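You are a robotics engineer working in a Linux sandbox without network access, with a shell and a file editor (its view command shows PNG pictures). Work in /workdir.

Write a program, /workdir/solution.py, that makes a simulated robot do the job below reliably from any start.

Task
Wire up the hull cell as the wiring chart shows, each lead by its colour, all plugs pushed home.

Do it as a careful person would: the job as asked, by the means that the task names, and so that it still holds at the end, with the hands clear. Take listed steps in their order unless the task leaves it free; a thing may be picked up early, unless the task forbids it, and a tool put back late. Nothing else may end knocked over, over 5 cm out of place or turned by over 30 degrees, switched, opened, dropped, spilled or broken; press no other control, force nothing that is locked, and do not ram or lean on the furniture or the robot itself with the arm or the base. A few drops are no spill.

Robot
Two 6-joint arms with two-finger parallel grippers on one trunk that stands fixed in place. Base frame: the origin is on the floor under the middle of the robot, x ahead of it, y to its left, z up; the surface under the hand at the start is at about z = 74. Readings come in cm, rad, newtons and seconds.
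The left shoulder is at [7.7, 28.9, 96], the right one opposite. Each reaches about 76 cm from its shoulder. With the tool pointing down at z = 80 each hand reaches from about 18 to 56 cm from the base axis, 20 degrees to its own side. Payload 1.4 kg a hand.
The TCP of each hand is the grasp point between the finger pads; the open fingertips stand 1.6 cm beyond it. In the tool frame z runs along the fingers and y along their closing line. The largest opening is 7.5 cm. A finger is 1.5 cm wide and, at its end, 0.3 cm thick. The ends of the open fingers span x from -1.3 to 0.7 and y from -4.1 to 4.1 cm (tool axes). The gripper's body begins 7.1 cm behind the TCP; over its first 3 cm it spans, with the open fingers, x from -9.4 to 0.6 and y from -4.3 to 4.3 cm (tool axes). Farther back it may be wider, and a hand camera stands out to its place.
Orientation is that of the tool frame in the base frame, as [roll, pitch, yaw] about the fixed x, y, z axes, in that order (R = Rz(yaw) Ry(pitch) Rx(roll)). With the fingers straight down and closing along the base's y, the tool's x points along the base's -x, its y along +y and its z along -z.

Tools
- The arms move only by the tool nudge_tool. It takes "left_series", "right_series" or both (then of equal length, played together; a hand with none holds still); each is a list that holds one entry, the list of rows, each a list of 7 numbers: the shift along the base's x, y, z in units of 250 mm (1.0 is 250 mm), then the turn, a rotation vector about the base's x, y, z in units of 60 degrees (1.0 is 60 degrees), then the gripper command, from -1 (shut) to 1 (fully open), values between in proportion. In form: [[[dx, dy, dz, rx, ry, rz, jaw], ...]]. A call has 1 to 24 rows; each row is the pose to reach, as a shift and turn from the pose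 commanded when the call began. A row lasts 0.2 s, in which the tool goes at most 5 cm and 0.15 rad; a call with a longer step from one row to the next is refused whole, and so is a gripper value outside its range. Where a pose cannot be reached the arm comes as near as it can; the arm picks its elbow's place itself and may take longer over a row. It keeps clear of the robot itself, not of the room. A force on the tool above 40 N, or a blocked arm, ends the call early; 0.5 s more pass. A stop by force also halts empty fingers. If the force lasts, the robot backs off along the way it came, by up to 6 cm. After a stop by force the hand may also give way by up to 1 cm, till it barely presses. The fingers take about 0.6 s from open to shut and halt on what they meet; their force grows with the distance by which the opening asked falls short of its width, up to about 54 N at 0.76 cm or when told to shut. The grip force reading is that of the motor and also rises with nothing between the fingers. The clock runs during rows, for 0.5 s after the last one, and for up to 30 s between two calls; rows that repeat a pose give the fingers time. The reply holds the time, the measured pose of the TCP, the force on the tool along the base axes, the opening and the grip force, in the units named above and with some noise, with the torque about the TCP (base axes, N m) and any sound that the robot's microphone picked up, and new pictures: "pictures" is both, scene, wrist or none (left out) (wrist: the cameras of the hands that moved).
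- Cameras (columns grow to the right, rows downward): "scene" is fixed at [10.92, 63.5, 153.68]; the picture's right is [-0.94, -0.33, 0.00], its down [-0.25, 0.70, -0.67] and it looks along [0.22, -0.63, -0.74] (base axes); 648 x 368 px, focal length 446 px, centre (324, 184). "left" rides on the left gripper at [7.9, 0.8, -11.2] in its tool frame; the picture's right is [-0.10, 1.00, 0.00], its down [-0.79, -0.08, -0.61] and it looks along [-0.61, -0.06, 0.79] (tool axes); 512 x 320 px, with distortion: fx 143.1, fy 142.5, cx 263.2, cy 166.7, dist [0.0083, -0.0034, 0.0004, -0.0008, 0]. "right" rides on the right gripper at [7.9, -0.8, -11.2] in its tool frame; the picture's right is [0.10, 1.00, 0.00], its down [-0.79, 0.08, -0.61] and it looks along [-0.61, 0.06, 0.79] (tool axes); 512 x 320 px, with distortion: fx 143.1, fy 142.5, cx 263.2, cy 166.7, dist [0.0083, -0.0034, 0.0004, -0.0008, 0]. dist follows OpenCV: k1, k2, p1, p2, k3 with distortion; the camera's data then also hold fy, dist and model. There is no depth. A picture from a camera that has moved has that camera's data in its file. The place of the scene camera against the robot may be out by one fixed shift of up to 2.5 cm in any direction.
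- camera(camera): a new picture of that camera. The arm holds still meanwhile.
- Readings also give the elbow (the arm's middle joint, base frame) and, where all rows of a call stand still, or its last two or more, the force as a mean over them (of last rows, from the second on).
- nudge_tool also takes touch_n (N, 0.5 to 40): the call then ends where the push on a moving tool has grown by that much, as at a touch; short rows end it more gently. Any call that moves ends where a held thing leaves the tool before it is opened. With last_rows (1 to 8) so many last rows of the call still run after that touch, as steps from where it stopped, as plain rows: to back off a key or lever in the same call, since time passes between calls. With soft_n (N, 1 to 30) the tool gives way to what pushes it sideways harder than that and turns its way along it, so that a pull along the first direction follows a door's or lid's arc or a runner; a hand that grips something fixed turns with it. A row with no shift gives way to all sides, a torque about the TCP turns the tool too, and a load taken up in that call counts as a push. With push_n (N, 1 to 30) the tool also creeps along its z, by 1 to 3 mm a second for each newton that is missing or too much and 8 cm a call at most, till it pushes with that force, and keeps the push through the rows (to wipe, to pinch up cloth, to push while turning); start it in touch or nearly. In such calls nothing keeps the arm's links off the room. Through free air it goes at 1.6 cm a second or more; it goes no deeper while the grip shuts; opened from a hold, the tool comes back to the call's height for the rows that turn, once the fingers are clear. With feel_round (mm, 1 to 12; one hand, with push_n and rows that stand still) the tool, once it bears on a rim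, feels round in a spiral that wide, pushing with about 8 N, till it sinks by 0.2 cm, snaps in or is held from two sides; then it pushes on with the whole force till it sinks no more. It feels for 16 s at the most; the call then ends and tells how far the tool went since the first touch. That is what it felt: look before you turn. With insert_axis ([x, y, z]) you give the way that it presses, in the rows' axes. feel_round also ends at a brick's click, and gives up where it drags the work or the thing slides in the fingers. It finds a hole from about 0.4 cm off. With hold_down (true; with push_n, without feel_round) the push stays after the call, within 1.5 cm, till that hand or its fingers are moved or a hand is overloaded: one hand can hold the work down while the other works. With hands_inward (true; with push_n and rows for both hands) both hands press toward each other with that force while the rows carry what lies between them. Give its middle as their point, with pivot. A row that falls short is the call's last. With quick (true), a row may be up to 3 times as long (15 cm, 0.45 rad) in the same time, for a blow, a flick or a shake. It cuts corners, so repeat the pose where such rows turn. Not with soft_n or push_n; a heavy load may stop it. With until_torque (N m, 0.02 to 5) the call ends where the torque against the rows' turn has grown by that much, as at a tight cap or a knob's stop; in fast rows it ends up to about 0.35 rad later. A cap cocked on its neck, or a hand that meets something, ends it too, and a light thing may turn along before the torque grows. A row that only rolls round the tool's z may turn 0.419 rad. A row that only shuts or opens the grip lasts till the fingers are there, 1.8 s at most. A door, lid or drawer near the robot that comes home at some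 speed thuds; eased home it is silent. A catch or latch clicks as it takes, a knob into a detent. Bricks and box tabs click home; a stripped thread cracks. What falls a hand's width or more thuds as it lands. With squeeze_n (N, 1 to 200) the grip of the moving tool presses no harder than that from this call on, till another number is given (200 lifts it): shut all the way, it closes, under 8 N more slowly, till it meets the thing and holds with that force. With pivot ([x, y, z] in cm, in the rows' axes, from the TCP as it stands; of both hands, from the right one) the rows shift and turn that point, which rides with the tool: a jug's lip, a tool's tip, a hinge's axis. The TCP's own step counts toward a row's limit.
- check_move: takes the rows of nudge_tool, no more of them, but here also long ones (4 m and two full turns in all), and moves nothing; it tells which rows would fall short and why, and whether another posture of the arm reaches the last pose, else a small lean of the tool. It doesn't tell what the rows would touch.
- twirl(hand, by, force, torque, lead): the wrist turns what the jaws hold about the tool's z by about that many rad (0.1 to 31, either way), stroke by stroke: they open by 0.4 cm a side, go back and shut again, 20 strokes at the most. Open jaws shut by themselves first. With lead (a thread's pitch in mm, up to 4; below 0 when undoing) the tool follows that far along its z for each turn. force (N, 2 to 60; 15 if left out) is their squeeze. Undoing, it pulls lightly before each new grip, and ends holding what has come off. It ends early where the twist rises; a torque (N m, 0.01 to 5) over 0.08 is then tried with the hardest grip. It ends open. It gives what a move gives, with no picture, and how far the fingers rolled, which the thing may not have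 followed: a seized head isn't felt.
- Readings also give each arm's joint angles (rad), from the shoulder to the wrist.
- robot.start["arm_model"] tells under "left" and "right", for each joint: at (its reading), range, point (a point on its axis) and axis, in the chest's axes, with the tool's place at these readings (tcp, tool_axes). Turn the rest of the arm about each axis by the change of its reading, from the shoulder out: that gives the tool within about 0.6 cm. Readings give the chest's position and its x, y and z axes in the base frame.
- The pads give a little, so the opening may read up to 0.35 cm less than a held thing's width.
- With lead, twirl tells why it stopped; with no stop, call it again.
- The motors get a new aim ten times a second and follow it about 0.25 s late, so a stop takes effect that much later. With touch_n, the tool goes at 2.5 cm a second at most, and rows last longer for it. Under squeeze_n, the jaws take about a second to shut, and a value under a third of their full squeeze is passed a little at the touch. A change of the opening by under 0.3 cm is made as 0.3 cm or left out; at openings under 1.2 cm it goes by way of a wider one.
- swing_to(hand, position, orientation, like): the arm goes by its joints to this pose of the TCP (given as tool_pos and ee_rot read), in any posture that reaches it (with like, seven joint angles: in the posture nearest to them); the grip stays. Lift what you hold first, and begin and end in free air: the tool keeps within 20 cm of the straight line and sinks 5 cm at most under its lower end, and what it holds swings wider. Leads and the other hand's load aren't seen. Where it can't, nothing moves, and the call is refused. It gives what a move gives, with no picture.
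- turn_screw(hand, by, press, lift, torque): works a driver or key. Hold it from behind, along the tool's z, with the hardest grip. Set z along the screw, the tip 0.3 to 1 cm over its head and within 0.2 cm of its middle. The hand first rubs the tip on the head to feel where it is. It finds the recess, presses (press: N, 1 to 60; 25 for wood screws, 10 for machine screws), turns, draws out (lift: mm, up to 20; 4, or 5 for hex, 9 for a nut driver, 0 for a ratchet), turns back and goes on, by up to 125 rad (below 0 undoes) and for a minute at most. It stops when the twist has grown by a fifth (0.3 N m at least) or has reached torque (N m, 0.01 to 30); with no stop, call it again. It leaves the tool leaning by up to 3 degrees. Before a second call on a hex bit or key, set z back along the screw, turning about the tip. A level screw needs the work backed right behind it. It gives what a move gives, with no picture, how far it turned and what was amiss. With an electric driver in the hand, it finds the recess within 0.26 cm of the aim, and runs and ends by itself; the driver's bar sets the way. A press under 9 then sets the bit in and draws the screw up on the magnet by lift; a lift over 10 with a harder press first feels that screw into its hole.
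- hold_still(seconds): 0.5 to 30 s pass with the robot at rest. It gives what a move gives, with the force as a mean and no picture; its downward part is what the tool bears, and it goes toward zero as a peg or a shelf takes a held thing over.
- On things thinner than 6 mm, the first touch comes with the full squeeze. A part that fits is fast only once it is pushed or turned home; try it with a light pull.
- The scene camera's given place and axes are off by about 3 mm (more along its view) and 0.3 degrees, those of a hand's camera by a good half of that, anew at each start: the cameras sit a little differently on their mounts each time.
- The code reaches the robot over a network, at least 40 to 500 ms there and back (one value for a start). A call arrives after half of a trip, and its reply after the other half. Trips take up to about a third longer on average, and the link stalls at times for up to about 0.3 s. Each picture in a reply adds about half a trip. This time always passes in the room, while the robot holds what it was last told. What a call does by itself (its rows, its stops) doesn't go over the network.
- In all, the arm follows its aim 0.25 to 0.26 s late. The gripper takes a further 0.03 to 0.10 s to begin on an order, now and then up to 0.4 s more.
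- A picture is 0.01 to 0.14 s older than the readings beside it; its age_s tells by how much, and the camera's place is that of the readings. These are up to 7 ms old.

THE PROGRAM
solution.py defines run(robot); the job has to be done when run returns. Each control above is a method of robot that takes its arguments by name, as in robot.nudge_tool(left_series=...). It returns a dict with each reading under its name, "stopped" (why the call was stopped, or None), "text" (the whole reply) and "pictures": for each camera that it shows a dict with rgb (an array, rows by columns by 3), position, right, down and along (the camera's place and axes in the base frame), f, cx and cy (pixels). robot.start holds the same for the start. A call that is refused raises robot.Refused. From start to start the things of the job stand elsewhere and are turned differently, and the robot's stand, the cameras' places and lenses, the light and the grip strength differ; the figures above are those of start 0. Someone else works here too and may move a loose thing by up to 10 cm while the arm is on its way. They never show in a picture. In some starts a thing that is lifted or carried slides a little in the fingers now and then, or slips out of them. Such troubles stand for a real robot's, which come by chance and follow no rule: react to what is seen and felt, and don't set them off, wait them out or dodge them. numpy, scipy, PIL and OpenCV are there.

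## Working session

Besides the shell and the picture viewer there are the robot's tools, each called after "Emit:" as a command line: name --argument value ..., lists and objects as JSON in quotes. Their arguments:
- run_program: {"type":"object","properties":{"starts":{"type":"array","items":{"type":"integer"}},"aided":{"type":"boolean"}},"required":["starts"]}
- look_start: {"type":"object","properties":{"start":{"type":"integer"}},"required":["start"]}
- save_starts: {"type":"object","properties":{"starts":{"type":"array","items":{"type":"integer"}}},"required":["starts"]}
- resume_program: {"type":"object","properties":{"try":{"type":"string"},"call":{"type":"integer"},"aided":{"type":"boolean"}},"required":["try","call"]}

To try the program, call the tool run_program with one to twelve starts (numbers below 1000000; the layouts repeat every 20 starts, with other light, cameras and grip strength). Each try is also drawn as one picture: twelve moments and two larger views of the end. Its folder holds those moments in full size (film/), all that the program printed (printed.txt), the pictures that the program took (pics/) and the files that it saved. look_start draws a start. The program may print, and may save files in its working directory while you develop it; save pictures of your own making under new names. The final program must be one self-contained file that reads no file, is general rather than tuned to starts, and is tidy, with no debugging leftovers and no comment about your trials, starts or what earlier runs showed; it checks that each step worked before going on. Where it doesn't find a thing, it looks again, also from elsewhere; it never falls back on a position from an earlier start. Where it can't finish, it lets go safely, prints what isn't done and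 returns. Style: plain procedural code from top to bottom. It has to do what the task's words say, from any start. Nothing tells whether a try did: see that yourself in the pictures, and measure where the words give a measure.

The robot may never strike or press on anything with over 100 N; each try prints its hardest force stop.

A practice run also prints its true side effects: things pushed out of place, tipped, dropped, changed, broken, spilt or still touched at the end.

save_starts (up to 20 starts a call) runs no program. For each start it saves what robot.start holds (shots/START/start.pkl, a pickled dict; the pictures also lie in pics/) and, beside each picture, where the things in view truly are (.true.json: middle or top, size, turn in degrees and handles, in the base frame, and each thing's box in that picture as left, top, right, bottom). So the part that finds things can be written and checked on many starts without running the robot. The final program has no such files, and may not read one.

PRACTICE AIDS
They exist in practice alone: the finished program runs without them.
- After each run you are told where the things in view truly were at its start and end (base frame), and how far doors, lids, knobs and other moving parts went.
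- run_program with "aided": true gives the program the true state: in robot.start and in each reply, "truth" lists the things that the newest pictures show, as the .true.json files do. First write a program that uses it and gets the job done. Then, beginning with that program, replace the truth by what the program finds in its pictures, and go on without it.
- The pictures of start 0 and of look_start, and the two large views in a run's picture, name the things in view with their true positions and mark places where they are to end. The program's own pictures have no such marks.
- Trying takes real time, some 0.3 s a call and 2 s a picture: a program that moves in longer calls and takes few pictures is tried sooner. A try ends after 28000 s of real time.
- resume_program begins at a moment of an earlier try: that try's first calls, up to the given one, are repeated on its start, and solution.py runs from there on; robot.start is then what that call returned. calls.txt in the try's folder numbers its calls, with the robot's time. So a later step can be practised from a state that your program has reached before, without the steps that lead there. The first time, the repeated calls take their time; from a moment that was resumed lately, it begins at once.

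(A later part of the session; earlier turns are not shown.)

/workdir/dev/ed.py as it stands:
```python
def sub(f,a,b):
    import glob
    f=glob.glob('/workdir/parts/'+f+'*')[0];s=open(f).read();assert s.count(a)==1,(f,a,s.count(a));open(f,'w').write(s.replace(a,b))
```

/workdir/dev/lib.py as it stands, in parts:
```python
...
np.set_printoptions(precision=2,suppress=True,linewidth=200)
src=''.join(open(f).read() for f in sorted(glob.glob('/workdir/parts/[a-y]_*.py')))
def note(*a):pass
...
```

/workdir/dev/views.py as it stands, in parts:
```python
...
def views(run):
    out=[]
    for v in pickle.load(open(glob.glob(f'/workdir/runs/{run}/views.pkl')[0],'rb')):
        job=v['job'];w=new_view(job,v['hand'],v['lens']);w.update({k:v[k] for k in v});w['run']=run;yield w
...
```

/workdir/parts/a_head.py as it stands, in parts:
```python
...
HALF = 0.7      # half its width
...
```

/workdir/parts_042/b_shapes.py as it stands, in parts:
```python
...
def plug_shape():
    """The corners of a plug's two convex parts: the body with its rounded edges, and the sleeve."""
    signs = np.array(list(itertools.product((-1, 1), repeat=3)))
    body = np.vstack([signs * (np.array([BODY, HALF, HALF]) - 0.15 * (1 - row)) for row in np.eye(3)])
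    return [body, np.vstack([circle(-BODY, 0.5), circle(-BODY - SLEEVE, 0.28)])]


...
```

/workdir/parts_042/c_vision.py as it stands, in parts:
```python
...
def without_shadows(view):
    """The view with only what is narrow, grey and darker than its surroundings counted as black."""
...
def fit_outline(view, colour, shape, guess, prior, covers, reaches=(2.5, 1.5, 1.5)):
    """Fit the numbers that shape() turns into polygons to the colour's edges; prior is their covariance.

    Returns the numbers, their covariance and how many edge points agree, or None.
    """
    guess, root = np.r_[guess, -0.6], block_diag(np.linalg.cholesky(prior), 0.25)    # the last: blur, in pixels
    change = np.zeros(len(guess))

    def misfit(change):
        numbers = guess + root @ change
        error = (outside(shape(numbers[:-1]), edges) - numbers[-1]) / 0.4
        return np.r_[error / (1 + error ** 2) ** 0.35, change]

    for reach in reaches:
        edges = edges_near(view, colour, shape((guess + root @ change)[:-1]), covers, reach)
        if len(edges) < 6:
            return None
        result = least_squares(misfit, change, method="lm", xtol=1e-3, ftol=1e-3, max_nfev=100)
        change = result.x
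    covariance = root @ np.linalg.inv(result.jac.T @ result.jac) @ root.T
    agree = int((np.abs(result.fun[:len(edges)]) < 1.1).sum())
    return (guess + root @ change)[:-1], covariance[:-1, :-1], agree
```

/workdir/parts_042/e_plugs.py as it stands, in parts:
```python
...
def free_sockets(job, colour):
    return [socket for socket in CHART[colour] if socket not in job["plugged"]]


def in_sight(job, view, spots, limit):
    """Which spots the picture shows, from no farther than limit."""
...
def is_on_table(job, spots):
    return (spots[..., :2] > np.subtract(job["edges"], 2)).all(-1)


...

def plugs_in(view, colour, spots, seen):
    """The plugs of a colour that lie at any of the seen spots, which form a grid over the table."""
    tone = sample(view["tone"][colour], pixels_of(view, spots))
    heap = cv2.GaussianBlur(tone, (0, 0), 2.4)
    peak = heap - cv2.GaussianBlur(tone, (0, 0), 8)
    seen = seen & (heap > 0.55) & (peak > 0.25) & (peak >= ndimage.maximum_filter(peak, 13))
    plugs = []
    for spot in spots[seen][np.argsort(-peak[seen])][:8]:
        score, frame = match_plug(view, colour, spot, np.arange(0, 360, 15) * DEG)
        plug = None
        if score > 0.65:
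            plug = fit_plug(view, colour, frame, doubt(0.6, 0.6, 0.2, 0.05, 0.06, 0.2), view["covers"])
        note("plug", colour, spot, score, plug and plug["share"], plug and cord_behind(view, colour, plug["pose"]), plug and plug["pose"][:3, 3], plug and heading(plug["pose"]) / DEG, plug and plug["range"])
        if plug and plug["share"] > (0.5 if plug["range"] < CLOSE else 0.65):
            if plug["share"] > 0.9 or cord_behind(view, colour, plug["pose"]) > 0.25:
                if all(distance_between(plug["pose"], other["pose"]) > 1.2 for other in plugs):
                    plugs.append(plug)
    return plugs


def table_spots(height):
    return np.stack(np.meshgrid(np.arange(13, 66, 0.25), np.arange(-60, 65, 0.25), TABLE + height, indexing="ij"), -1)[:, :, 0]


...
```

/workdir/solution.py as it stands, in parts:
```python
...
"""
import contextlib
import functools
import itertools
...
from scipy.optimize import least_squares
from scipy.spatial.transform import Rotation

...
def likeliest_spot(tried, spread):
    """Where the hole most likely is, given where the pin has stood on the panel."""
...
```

View /workdir/tmp/a.png

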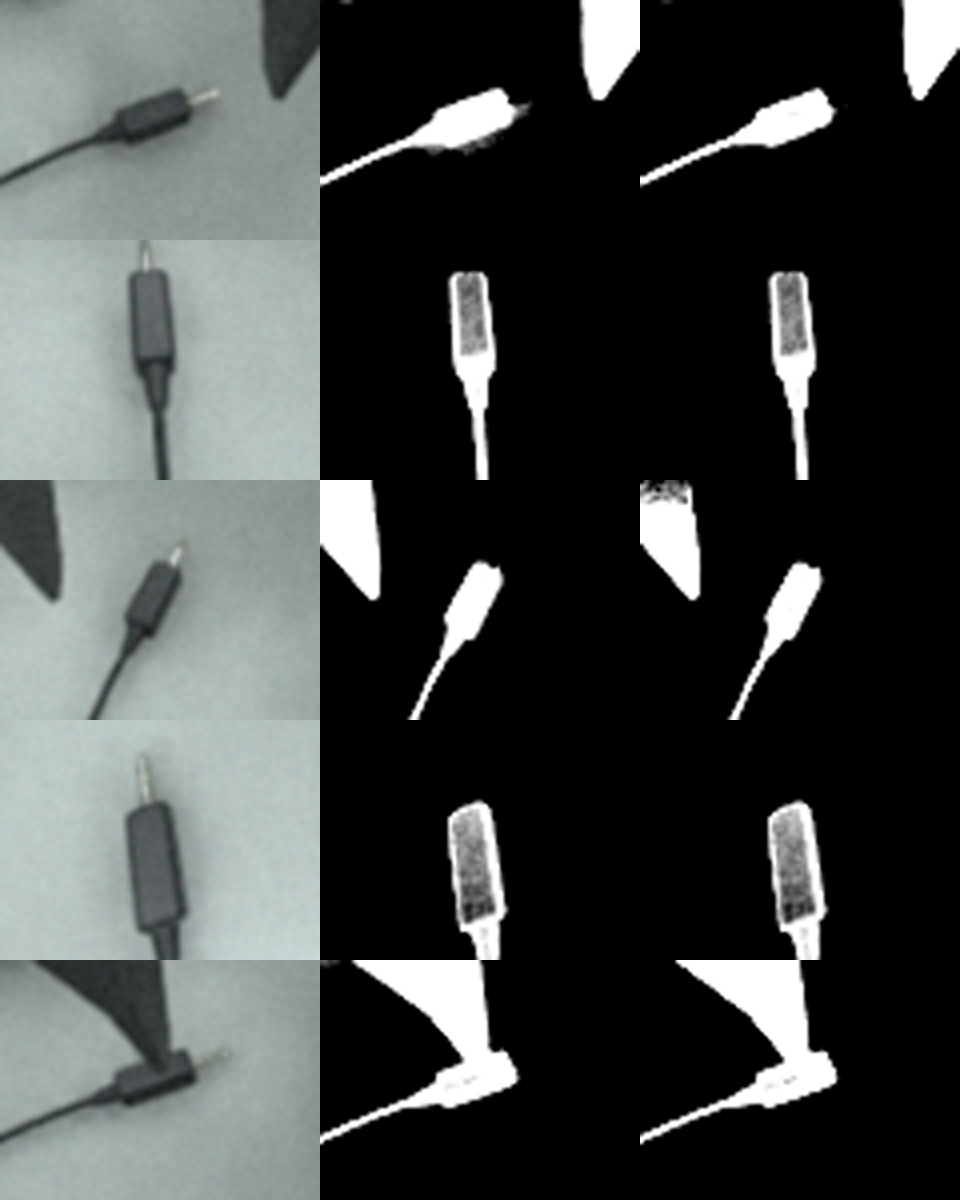

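```bash
cd /workdir; grep -E "^\[(174|177|180|182|184)\]" runs/043_start28/notes.txt | grep -E "plug|mark" | cut -c1-140; cat dev/views.py | head -40; ls dev | tr '\n' ' '
```

```text
[174] plug black [38.5 -1.5 74.7] 1.29 0.97 1.00 [38.44 -1.36 74.7 ] -72.32 24.58
[174] plug black [46.75 10.75 74.7 ] 0.53 None None None None None
[174] plug yellow [19.75 -6.25 74.7 ] 1.27 0.90 0.93 [19.79 -6.27 74.67] -120.82 26.38
[174] plug red [ 23.5 -19.   74.7] 1.15 0.88 0.70 [ 23.47 -18.51  74.72] -88.24 32.97
[174] mark step cpu 19
[177] plug black [17.25 -3.25 74.7 ] 0.57 None None None None None
[177] plug yellow [19.5  -6.25 74.7 ] 1.23 0.93 0.94 [19.58 -6.14 74.65] -121.01 26.36
[177] mark step cpu 19
[180] plug red [ 23.5  -18.25  74.7 ] 1.28 0.92 1.00 [ 23.48 -18.36  74.67] -89.18 24.11
[180] mark step cpu 20
[182] plug black [38.75 -2.   74.7 ] 1.25 0.98 1.00 [38.49 -1.4  74.73] -71.85 27.97
[182] plug black [53.  22.  74.7] 0.60 None None None None None
[182] plug yellow [19.75 -6.75 74.7 ] 1.18 0.91 0.69 [19.88 -6.5  74.72] -120.83 30.92
[182] mark step cpu 21
[184] plug black [17.25  4.5  74.7 ] 0.74 0.33 0.03 [17.24  5.05 74.68] -103.09 29.52
[184] plug black [17.25 11.75 74.7 ] 0.50 None None None None None
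[184] plug black [38.   -0.25 74.7 ] 1.14 0.98 1.00 [38.38 -1.33 74.74] -72.45 27.70
from lib import *
import time
def views(run):
    out=[]
    for v in pickle.load(open(glob.glob(f'/workdir/runs/{run}/views.pkl')[0],'rb')):
        job=v['job'];w=new_view(job,v['hand'],v['lens']);w.update({k:v[k] for k in v});w['run']=run;yield w
def loose_truth(v):
    return [(c,p,d) for c,p,d in true_plugs(v['truth'] or []) if p[2]<77]
ba.py ba2.py ba3.py base.py dbg.py e1.py e2.py e3.py e4.py e40.py e41.py e42.py e5.py ed.py full.py ins.py k.sh kin.py lib.py m1.py m2.py m3.py m4.py m5.py m6.py m7.py m8.py mont.py n.sh reach.py s1.py s2.py sim1.py t1.py t10.py t11.py t12.py t13.py t14.py t15.py t16.py t17.py t18.py t19.py t2.py t20.py t21.py t22.py t23.py t24.py t25.py t26.py t27.py t28.py t29.py t3.py t30.py t31.py t4.py t40.py t5.py t6.py t7.py t8.py t9.py tr.py u1.py u2.py u3.py u4.py u5.py u6.py u7.py u8.py u9.py v1.py v2.py v3.py v4.py views.py vis.py x1.py x10.py x11.py x12.py x2.py x3.py x4.py x5.py x6.py x7.py x8.py x9.py 
```

```bash
cd /workdir/dev; cat > t41.py <<'E'
from views import *
import lib
s0=open('/workdir/parts/e_plugs.py').read()
def variant(th):
    g=dict(lib.__dict__);exec(s0.replace('heap > 0.55','heap > %g'%th),g);return g['plugs_in']
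P={'old':variant(.55),'low':variant(.42),'len':variant(.55)}
def lenient(view):
    t=view['tone'];top=view['bright']
    return dict(view,tone=dict(t,black=np.clip((0.76-top)/0.24,0,1)*(1-np.max([t[c] for c in ('red','yellow','blue')],axis=0))))
import collections
S=collections.Counter()
for run in sys.argv[1:]:
  for v in views(run):
    job=v['job']
    if job['arms'][v['hand']]['held'] or len(job['found'])<3 or v['n']<32 or not free_sockets(job,'black') or v['tool'][2,3]<80: continue
    spots=table_spots(HALF);seen=in_sight(job,v,spots,34)&is_on_table(job,spots)
    T=[np.array(t['centre']) for t in v['truth'] or [] if t['name']=='black plug' and t['centre'][2]<77]
    vis=[t for t in T if in_sight(job,v,t[None],30)[0]]
    for k,f in P.items():
        w=without_shadows(lenient(v) if k=='len' else v)
        F=f(w,'black',spots,seen)
        for t in vis:
            hit=any(np.linalg.norm(p['pose'][:3,3]-t)<2 for p in F);S[k,'tp' if hit else 'miss']+=1
            if not hit:print(k,'miss',run[-2:],v['n'],t)
        for p in F:
            if not any(np.linalg.norm(p['pose'][:3,3]-t)<2 for t in T):S[k,'fp']+=1;print(k,'FP',run[-2:],v['n'],p['pose'][:3,3],round(p['share'],2))
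print(sorted(S.items()))
E
(python t41.py 043_start28 043_start27 043_start32 043_start42 043_start43 043_start57 042_start25 042_start23 > /tmp/o1.txt &
python t41.py 043_start45 043_start40 043_start41 043_start24 043_start26 043_start34 042_start37 042_start21 042_start20 > /tmp/o2.txt; wait); sort -k3,4 /tmp/o1.txt /tmp/o2.txt | cut -c1-200 | head -80
```

```text
[(('len', 'fp'), 1), (('len', 'miss'), 3), (('len', 'tp'), 84), (('low', 'fp'), 1), (('low', 'miss'), 4), (('low', 'tp'), 83), (('old', 'fp'), 1), (('old', 'miss'), 7), (('old', 'tp'), 80)]
len FP 23 177 [38.49 62.16 74.72] 0.66
len FP 25 202 [ 16.19 -18.35  74.81] 0.51
low FP 25 202 [ 16.19 -18.35  74.81] 0.51
old FP 25 202 [ 16.19 -18.35  74.81] 0.51
len miss 25 218 [ 40.2 -13.2  74.7]
low miss 25 218 [ 40.2 -13.2  74.7]
old miss 25 218 [ 40.2 -13.2  74.7]
low miss 25 42 [ 36.4 -13.3  74.7]
old miss 25 42 [ 36.4 -13.3  74.7]
len FP 25 44 [17.27 -7.65 74.8 ] 0.76
low FP 25 44 [17.27 -7.65 74.8 ] 0.76
old FP 25 44 [17.27 -7.65 74.8 ] 0.76
len FP 26 80 [ 42.41 -43.48  74.74] 0.71
len miss 26 80 [ 38.5 -22.5  74.7]
low FP 26 80 [ 42.41 -43.48  74.74] 0.71
low miss 26 80 [ 38.5 -22.5  74.7]
old FP 26 80 [ 42.41 -43.48  74.74] 0.71
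old miss 26 80 [ 38.5 -22.5  74.7]
len miss 27 115 [31.5 16.8 74.7]
low miss 27 115 [31.5 16.8 74.7]
old miss 27 115 [31.5 16.8 74.7]
low miss 27 145 [32.6 20.4 74.7]
old miss 27 145 [32.6 20.4 74.7]
len miss 27 147 [32.6 20.4 74.7]
low miss 27 147 [32.6 20.4 74.7]
old miss 27 147 [32.6 20.4 74.7]
len FP 27 228 [21.12  7.65 74.82] 0.68
low FP 27 228 [21.12  7.65 74.82] 0.68
old FP 27 228 [21.12  7.65 74.82] 0.68
len miss 27 69 [51.2 20.1 74.7]
low miss 27 69 [51.2 20.1 74.7]
old miss 27 69 [51.2 20.1 74.7]
len miss 27 80 [31.5 16.  74.7]
low miss 27 80 [31.5 16.  74.7]
old miss 27 80 [31.5 16.  74.7]
len FP 27 83 [ 42.21 -34.48  74.82] 0.78
low FP 27 83 [ 42.21 -34.48  74.82] 0.78
old FP 27 83 [ 42.21 -34.48  74.82] 0.78
len miss 28 107 [32.  44.8 74.7]
low miss 28 107 [32.  44.8 74.7]
old miss 28 107 [32.  44.8 74.7]
old miss 28 167 [39.1 -1.5 74.7]
old miss 28 171 [39.1 -1.5 74.7]
old miss 28 177 [39.1 -1.5 74.7]
len miss 28 57 [32.  44.8 74.7]
low miss 28 57 [32.  44.8 74.7]
old miss 28 57 [32.  44.8 74.7]
old miss 34 42 [ 36.1 -10.4  74.7]
old miss 34 44 [ 36.1 -10.4  74.7]
len miss 34 97 [31.1 36.8 74.7]
low miss 34 97 [31.1 36.8 74.7]
old miss 34 97 [31.1 36.8 74.7]
old miss 42 48 [ 33.2 -16.1  74.7]
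len FP 43 114 [39.95 61.26 74.75] 0.79
low miss 45 40 [ 36.4 -13.3  74.7]
old miss 45 40 [ 36.4 -13.3  74.7]
old miss 45 45 [28.6 33.4 74.7]
len miss 45 57 [ 36.4 -13.3  74.7]
low miss 45 57 [ 36.4 -13.3  74.7]
old miss 45 57 [ 36.4 -13.3  74.7]
[(('len', 'fp'), 6), (('len', 'miss'), 7), (('len', 'tp'), 117), (('low', 'fp'), 4), (('low', 'miss'), 9), (('low', 'tp'), 115), (('old', 'fp'), 4), (('old', 'miss'), 13), (('old', 'tp'), 111)]
```

```bash
cd /workdir/dev; cat m8.py m6.py v4.py; python v4.py 043_start28; python v4.py 043_start27; python v4.py 043_start42;  python v4.py 043_start32
```

```text
from m6 import *
import time
from views import views
run=sys.argv[1]
V={v['n']:v for v in views(run)}
M=pickle.load(open(f'/workdir/runs/{run}/marks.pkl','rb'))
for n in map(int,sys.argv[2:]):
    job=fix([m for m in M if m[0]<=n and m[1]=='step'][-1][2])
    if run.endswith('start3'): job['leads']['black']['caught']=np.array([49,39.4,74.7])
    for p in job['loose']: p['view']=without_shadows(V[p['view']])
    t=time.time();st=plan(job)
    print(n,st['plug']['colour'],st['plug']['pose'][:2,3],round(heading(st['plug']['pose'])/DEG),st['hand'],st['socket'],round(st['cost'],1),st.get('hoist'),end=' ')
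    if st['hand'] and not st['socket']:
        f=place_for(job,st)@grasp_pose(st['plug']['pose'],st['grip'])[1];print('->',f[:2,3],round(heading(f)/DEG),round(heading(sprung_back(job,st['plug'],f))/DEG),end='')
    print(' t',round(time.time()-t,1))
from lib import *
say=note
def job_at(run,n):
    return fix([m[2] for m in pickle.load(open(f'/workdir/runs/{run}/marks.pkl','rb')) if m[0]==n][-1])
def fix(job):
    job.setdefault('edges',[18,-23]);[l.setdefault(k, d) for l in job['leads'].values() for k, d in (('tugs', 0), ('caught', None), ('drawn', False))];return job
if __name__=='__main__':
  for n,hand,s in ((134,'left','MINUS'),(176,'left','CATHODE'),(193,'right','CATHODE')):
    job=job_at('032_start17',n);g=standing_back(job,hand,s,0,3);arm=job['arms'][hand]
    e=joints_for(job,hand,g,margin=0.02);held=arm['held']
    pts=hand_points(arm['opening']);B=obstacles(job,hand)
    print(n,tool_pose(job,hand)[:3,3],g[:3,3],e,'clear',[round(clearance(g,pts,[b]),1) for b in B],'deck',e is not None and deck_gap(job,hand,e),held['anchor'],held['range'],route(job,hand,g) is not None)
    for back in (6.4,5.5,4.7,4,3.4):
        t=plugging_pose(job,hand,s,(-back,0,3));j=joints_for(job,hand,t,margin=-0.1);print('   ',back,j,route(job,hand,t) is not None)
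  print(arm['low'],arm['high'])
from views import *
import sys
run=sys.argv[1];L=load(run)
N=open(f'/workdir/runs/{run}/notes.txt').read().split('\n')
M=pickle.load(open(f'/workdir/runs/{run}/marks.pkl','rb'))
V={v['n']:v for v in pickle.load(open(f'/workdir/runs/{run}/views.pkl','rb'))}
for i,m in enumerate(M):
    if m[1]!='picked':continue
    st=[l for l in N if '* STEP' in l and int(l[1:l.index(']')])<=m[0]][-1]
    if 'shift' not in st:continue
    hand='left' if ' left ' in st else 'right';held=m[2]['arms'][hand]['held'];c=held['colour']
    # release call
    n=next((k for k in range(m[0],len(L)) if L[k][0]=='nudge_tool' and L[k][2][hand+'_finger_gap']>2),None)
    if n is None:continue
    j=m[2];take_in(j,L[n][2]);f=tool_pose(j,hand)@held['grip'];g=held['from']@held['grip']
    k=min(x for x in V if x>n);T=[(p,d) for cc,p,d in true_plugs(V[k]['truth']) if cc==c and p[2]<77]
    if not T:continue
    p,d=min(T,key=lambda t:np.linalg.norm(t[0]-f[:3,3]))
    print(run[4:],m[0],c[:3],hand[0],'anch chord %.0f slack %.0f'%(np.degrees(np.arctan2(*(f[:3,3]-held['anchor'])[1::-1])),LEAD_LENGTH[c]-np.linalg.norm(f[:3,3]-held['anchor'])) if held['anchor'] is not None else '','from %.0f,%.0f,%.0f'%(*g[:2,3],heading(g)/DEG),'laid %.0f,%.0f,%.0f'%(*f[:2,3],heading(f)/DEG),'ended %.0f,%.0f,%.0f'%(*p[:2],np.degrees(np.arctan2(d[1],d[0]))))
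start28 49 yel l  from 31,33,78 laid 36,31,108 ended 37,31,103
start28 65 yel l  from 36,31,101 laid 25,31,71 ended 24,31,81
start28 317 bla l anch chord -105 slack 11 from 33,2,-11 laid 33,7,-11 ended 33,8,4
start28 333 bla l anch chord -108 slack 7 from 33,7,3 laid 30,4,-57 ended 31,6,-13
start27 55 yel l  from 37,14,80 laid 28,21,80 ended 28,21,82
start27 123 blu l anch chord 108 slack 13 from 36,23,43 laid 39,27,13 ended 38,29,41
start27 139 blu l anch chord 120 slack 7 from 37,30,50 laid 31,30,80 ended 31,30,79
start27 240 bla l anch chord 125 slack 11 from 33,24,101 laid 31,30,72 ended 31,30,96
start27 297 yel r  from 26,22,92 laid 28,27,91 ended 29,27,92
start42 125 yel l  from 26,19,80 laid 24,24,80 ended 25,25,83
start42 219 yel r  from 24,25,82 laid 27,31,83 ended 28,30,84
start42 283 yel r anch chord 138 slack 15 from 22,13,81 laid 24,-5,71 ended 23,-5,64
start32 129 yel l  from 29,14,96 laid 26,21,95 ended 27,22,94
start32 145 bla l  from 42,21,49 laid 40,24,50 ended 42,23,53
start32 235 yel r  from 27,23,94 laid 27,28,64 ended 27,27,70
start32 373 red l anch chord 135 slack 21 from 22,43,78 laid 25,30,79 ended 25,30,68
```

```bash
cd /workdir/dev; cat > s3.py <<'E'
import sys,glob,re,numpy as np,collections
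C=collections.Counter()
for b in sys.argv[1:]:
  for d in sorted(glob.glob(f'/workdir/runs/{b}_start*')):
    R=[]
    for l in open(d+'/notes.txt'):
        if '] rub ' in l:
            a=[np.array(x.split(),float) for x in re.findall(r'\[([^\]]*)\]',l)[1:]];R.append((a[2],a[3]))
        elif ('* entered' in l or 'NO snap False' in l) and R:
            ok='entered' in l;C[len(R) if ok else 'fail']+=1
            for k in range(1,len(R)):
                face=min(r[0][0] for r in R[:k]);j=int(np.argmax([r[1][0] for r in R[:k]]))
                if R[j][1][0]>face+0.5:print(d[-11:],l.split()[0],ok,len(R),'hindsight at',k,'spot',R[j][0][1:],'final',R[-1][0][1:],round(R[j][1][0]-face,2));break
            R=[]
print(C)
E
python s3.py 040 041 042 043
```

```text
042_start21 [177] True 2 hindsight at 1 spot [-0.02  0.08] final [-0.01  0.08] 0.54
042_start23 [583] True 3 hindsight at 2 spot [0.1 0. ] final [ 0.13 -0.02] 0.52
042_start29 [160] True 4 hindsight at 3 spot [-0.18  0.27] final [-0.2   0.25] 0.53
042_start33 [136] True 7 hindsight at 6 spot [ 0.22 -0.09] final [ 0.04 -0.07] 0.54
042_start33 [182] True 7 hindsight at 3 spot [-0.22 -0.11] final [-0.03 -0.13] 0.65
043_start24 [293] True 2 hindsight at 1 spot [0.21 0.09] final [0.22 0.08] 0.51
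043_start28 [505] False 12 hindsight at 3 spot [-0.05 -0.07] final [-0.19 -0.02] 0.6
043_start28 [548] False 12 hindsight at 3 spot [ 0.   -0.03] final [-0.   0.1] 0.53
043_start32 [175] True 2 hindsight at 1 spot [-0.14  0.16] final [-0.05  0.09] 0.52
043_start32 [434] True 2 hindsight at 1 spot [ 0.05 -0.02] final [-0.2  -0.04] 0.51
043_start34 [311] True 2 hindsight at 1 spot [-0.14  0.21] final [-0.14  0.13] 0.53
043_start41 [73] True 3 hindsight at 2 spot [ 0.25 -0.11] final [ 0.14 -0.12] 0.51
043_start45 [338] True 3 hindsight at 2 spot [ 0.13 -0.08] final [ 0.13 -0.07] 0.52
Counter({1: 155, 2: 20, 3: 5, 'fail': 5, 4: 5, 7: 3, 12: 1})
```

```bash
cd /workdir/dev; cat > /tmp/e3.py <<'E'
from ed import sub
sub('e', 'heap > 0.55', 'heap > 0.42')
sub('j', 'min(face + 0.55, np.median', 'min(face + 0.5, np.median')
sub('j', '''        target = likeliest_spot(tried, 0.2)
''', '''        target = likeliest_spot(tried, 0.2)
        if max(depths) > face + 0.5:    # the face lies nearer than it seemed, so the pin was in the hole there
            target = tried.pop(np.argmax(depths))
            depths.remove(max(depths))
''')
E
PYTHONPATH=. python /tmp/e3.py; cd ..
cat > final.py <<'E'
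import glob,re,ast
src=''.join(open(f).read() for f in sorted(glob.glob('/workdir/parts/[a-y]_*.py')))
src=''.join(l for l in src.splitlines(True) if not re.match(r'\s+(note|say|mark|seen|tell)\(',l))
src=re.sub(r'\n+(# -{20,})',r'\n\n\n\1',src)
src=re.sub(r'\n{4,}',r'\n\n\n',src).rstrip('\n')+'\n'
open('/workdir/solution.py','w').write(src)
t=ast.parse(src)
# unused names
defs=[n.name for n in t.body if isinstance(n,ast.FunctionDef)]+[x.id for n in t.body if isinstance(n,ast.Assign) for x in n.targets if isinstance(x,ast.Name)]
used={n.id for n in ast.walk(t) if isinstance(n,ast.Name) and isinstance(n.ctx,ast.Load)}
print('unused',[d for d in defs if d not in used])
for f in t.body:
    if isinstance(f,ast.FunctionDef):
        st={n.id for n in ast.walk(f) if isinstance(n,ast.Name) and isinstance(n.ctx,ast.Store)}|{a.arg for a in f.args.args}
        ld={n.id for n in ast.walk(f) if isinstance(n,ast.Name) and isinstance(n.ctx,ast.Load)}
        if st-ld-{'_'}:print(f.name,'unused locals',st-ld-{'_'})
import builtins
known=set(defs)|set(dir(builtins))|{'contextlib','functools','itertools','cv2','np','ndimage','block_diag','least_squares','Rotation','Trouble'}
stored={n.id for n in ast.walk(t) if isinstance(n,ast.Name) and isinstance(n.ctx,ast.Store)}|{n.arg for n in ast.walk(t) if isinstance(n,ast.arg)}|{n.name for n in ast.walk(t) if isinstance(n,(ast.FunctionDef,ast.ExceptHandler))}
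print('undefined',used-known-stored)
L=src.split('\n');print(len(L),'lines; longest',max(map(len,L)),'over 120:',sum(len(l)>120 for l in L))
E
python final.py; cat parts/b_shapes.py; sed -n 76,140p parts/c_vision.py
```

```text
unused ['run']
sweep_to unused locals {'job', 'hand'}
undefined set()
2007 lines; longest 138 over 120: 30

# ---------------------------------------------------------------- shapes

def circle(x, radius, count=16):
    angles = np.arange(count) * 2 * np.pi / count
    return np.c_[np.full(count, x), radius * np.cos(angles), radius * np.sin(angles)]


def plug_shape():
    """The corners of a plug's two convex parts: the body with its rounded edges, and the sleeve."""
    signs = np.array(list(itertools.product((-1, 1), repeat=3)))
    body = np.vstack([signs * (np.array([BODY, HALF, HALF]) - 0.15 * (1 - row)) for row in np.eye(3)])
    return [body, np.vstack([circle(-BODY, 0.5), circle(-BODY - SLEEVE, 0.28)])]


def finger_shape(gap):
    """The corners of the convex parts of the fingers in the tool frame: both tips, then both roots."""
    tip = [(0.7, 0.0, 1.6), (0.7, 0.25, 1.6), (-1.3, 0.1, 1.6), (0.45, 0.85, -0.75), (-3.2, 0.2, -0.75)]
    root = [(0.45, 0.85, -0.75), (-3.2, 0.2, -0.75), (0.45, 2.8, -5.0), (0.7, 2.6, -7.0), (-9.4, 0.2, -4.8)]
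    return [(np.array(part) + (0, gap / 2, 0)) * (1, side, 1) for part in (tip, root) for side in (1, -1)]

def outside(polygons, pixels):
    """How far pixels lie outside a union of convex polygons (below 0: inside)."""
    distance = np.full(pixels.shape[:-1], 1e3)
    for polygon in polygons:
        normals = sides(polygon)[1]
        distance = np.minimum(distance, (pixels @ normals.T - (polygon * normals).sum(1)).max(-1))
    return distance


def rim(polygons):
    """Points about a pixel apart round the union of polygons, with their outward normals."""
    points, normals = [], []
    for polygon in polygons:
        length, normal = sides(polygon)
        ends = np.cumsum(length)
        spots = np.linspace(0, ends[-1], int(np.clip(ends[-1], 16, 200)), endpoint=False)
        side = np.searchsorted(ends, spots)
        back = (ends[side] - spots) / length[side]
        points.append(polygon[side] * back[:, None] + np.roll(polygon, -1, 0)[side] * (1 - back[:, None]))
        normals.append(normal[side])
    points, normals = np.vstack(points), np.vstack(normals)
    free = outside(polygons, points + normals) > 0.3
    return points[free], normals[free]


def edges_near(view, colour, polygons, covers, reach):
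    """Where the colour ends, within reach of the polygons' rim and clear of the covers."""
    points, normals = rim(polygons)
    steps = np.arange(-reach - 1, reach + 1.01, 0.5)
    profile = sample(view["level"][colour], points[:, None] + normals[:, None] * steps[:, None], np.nan)
    fall = np.nan_to_num(profile[:, :-2] - profile[:, 2:])
    best = fall[:, 1:-1].argmax(1) + 1
    before, peak, after = (fall[np.arange(len(fall)), best + k] for k in (-1, 0, 1))
    offset = steps[best + 1] + 0.25 * (after - before) / np.maximum(2 * peak - before - after, 1e-6)
    edges = points + normals * offset[:, None]
    good = (peak >= np.maximum(before, after)) & (peak > 0.035)
    good &= sample(view["tone"][colour], edges - 1.5 * normals) > 0.3
    good &= sample(view["tone"][colour], edges + 2 * normals, 1.0) < (0.9 if colour == "black" else 0.6)
    return edges[good & (np.minimum(outside(covers, edges), outside(covers, edges + 1.5 * normals)) > 1)]


def fit_outline(view, colour, shape, guess, prior, covers, reaches=(2.5, 1.5, 1.5)):
    """Fit the numbers that shape() turns into polygons to the colour's edges; prior is their covariance.

    Returns the numbers, their covariance and how many edge points agree, or None.
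    """
    guess, root = np.r_[guess, -0.6], block_diag(np.linalg.cholesky(prior), 0.25)    # the last: blur, in pixels
    change = np.zeros(len(guess))

    def misfit(change):
        numbers = guess + root @ change
        error = (outside(shape(numbers[:-1]), edges) - numbers[-1]) / 0.4
        return np.r_[error / (1 + error ** 2) ** 0.35, change]

    for reach in reaches:
        edges = edges_near(view, colour, shape((guess + root @ change)[:-1]), covers, reach)
        if len(edges) < 6:
            return None
        result = least_squares(misfit, change, method="lm", xtol=1e-3, ftol=1e-3, max_nfev=100)
        change = result.x
    covariance = root @ np.linalg.inv(result.jac.T @ result.jac) @ root.T
    agree = int((np.abs(result.fun[:len(edges)]) < 1.1).sum())
    return (guess + root @ change)[:-1], covariance[:-1, :-1], agree
```

```bash
cd /workdir; awk 'length>120{print FILENAME": "FNR": "$0}' parts/*.py | grep -v -E ":\s+(say|note)\(" | sed 's/parts\///'
```

```text
d_devices.py: 55:         return (np.min(matches, axis=0) + np.mean(matches, axis=0)) / 2 - (1 - dark if device == "ammeter" else dark) / 2
e_plugs.py: 37:     middle, left, right = (sample(level, pixels_of(view, carry(frame, line + side * across)), np.nan) for side in (0, 1, -1))
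e_plugs.py: 114:     return np.stack(np.meshgrid(np.arange(13, 66, 0.25), np.arange(-60, 65, 0.25), TABLE + height, indexing="ij"), -1)[:, :, 0]
f_motion.py: 15:     if joints is None or (joints - offsets < arm["low"] + margin).any() or (joints - offsets > arm["high"] - margin).any():
f_motion.py: 104:         ways = [shifted(frame, (inward * (30 - frame[0, 3]), 0, max(height - frame[2, 3], 0))) for frame in (start, goal)]
f_motion.py: 117:     rows = [[*map(float, step[:3] / 25), *map(float, step[3:] / (60 * DEG)), float(np.clip(jaw, -1, 1))] for step in steps]
f_motion.py: 188:     drive(job, hand, [arm["aim"] + (middle - arm["aim"]) * share + size * swing for share, size in zip(shares, sizes)] + [middle])
h_plan.py: 65:     tone = np.max([sample(view["tone"][colour], pixels, np.nan) for colour in CHART if colour != plug["colour"]], axis=0)
h_plan.py: 73:     zone = np.array(list(itertools.product(np.linspace(-1.5, 1.0, 8), np.linspace(0.9, grip["opening"] / 2 + 0.4, 6), [0])))
h_plan.py: 90:     misses = [miss for miss in job["misses"] if miss["hand"] == hand and not miss["socket"] and is_same(miss["plug"], plug)]
h_plan.py: 113:     return 3 * max(1.3 - joints[2], 0) + 1.5 * sum((miss["hand"], miss["socket"]) == (hand, socket) for miss in job["misses"])
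h_plan.py: 191:     left, right = (carry(socket_pose(job["state"], socket), (-7 - 12 * np.sin(angles)) * (1, 0, 0)) for socket in CHART[colour])
h_plan.py: 230:     cost += sum(max(5 - np.linalg.norm(cord - other["pose"][:3, 3], axis=1).min(), 0) for other in job["loose"] if other is not plug)
h_plan.py: 232:         if other != colour and (job["order"].index(other) < job["order"].index(colour) or anchor_of(job, other) is not None):
h_plan.py: 286:     waits = caught is not None and anchor_of(job, plug["colour"]) is None and np.linalg.norm(plug["pose"][:3, 3] - caught) < 16
h_plan.py: 289:         step["cost"] += 10 * max(0.7 - plug["share"], 0) + (crowding(job, plug, step["socket"]) if step["socket"] else 1)
h_plan.py: 305:             best = min([step for step in handy if is_cornered(job, step["plug"])] or handy or steps, key=lambda step: step["cost"])
i_pick.py: 45:     close = fit_plug(view, plug["colour"], start, plug["doubt"] + doubt(0.1, 0.3, 0.25, 0.02, 0.02, 0.03), view["covers"])
i_pick.py: 100:         fit = fit_plug(view, held["colour"], start @ pose((0, 0, 0), turn((0, pitch, 0))), doubt(0.1, across, 0.2, 0.02, 0.015, 0.01), [])
i_tug.py: 19:         loosen_device(job, min(DEVICES, key=lambda device: np.linalg.norm(device_pose(job["state"], device)[:3, 3] - spot)), 1, 5 * DEG)
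i_tug.py: 33:         plugs = sum(max(9 - distance_between(frame, plug["pose"]), 0) for plug in job["loose"] if plug["colour"] != colour)
i_tug.py: 35:         return loops + plugs + slack / 3 + abs(frame[0, 3] - 30) / 2 + 10 * any(is_under(job, frame, other) for other in SOCKETS)
i_tug.py: 79:     grips, steps = [grip for grip in shifting_grips() if not grip["skew"] and not grip["high"] and abs(grip["lean"]) < 20 * DEG], []
i_tug.py: 102:     for x, y in itertools.product(np.arange(max(near + 5, 24), 49, 3), np.arange(right + 6, min(job["span"][1], 33), 3)):
i_tug.py: 111:     grips = [dict(step["grip"], lean=share * step["grip"]["lean"], tilt=share * step["grip"]["tilt"]) for share in (0, 0.5, 1)]
i_tug.py: 137:     job["loose"] = [plug for plug in job["loose"] if plug["colour"] != colour or np.linalg.norm(plug["pose"][:3, 3] - end) > 8]
j_insert.py: 41:         if clearance(tool, hand_points(2 * HALF), [SLAB]) > 1.2 and (joints is None or deck_gap(job, hand, joints) > 1.2):
j_insert.py: 107:         stuck = len(depths) > 1 and min(pushed[0], *depths[-2:]) > face + 0.3 and np.abs(place[1:] - tried[-2]).max() < 0.1
j_insert.py: 125:     rounds = [((0, 0), (17, 21, 24))] + [(twist, (24,)) for twist in TWISTS[1:]] + [(twist, (28,)) for twist in TWISTS[:5]]
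k_run.py: 82:     job["order"].sort(key=lambda colour: -np.mean([plug["pose"][0, 3] for plug in job["loose"] if plug["colour"] == colour] or [50]))
```

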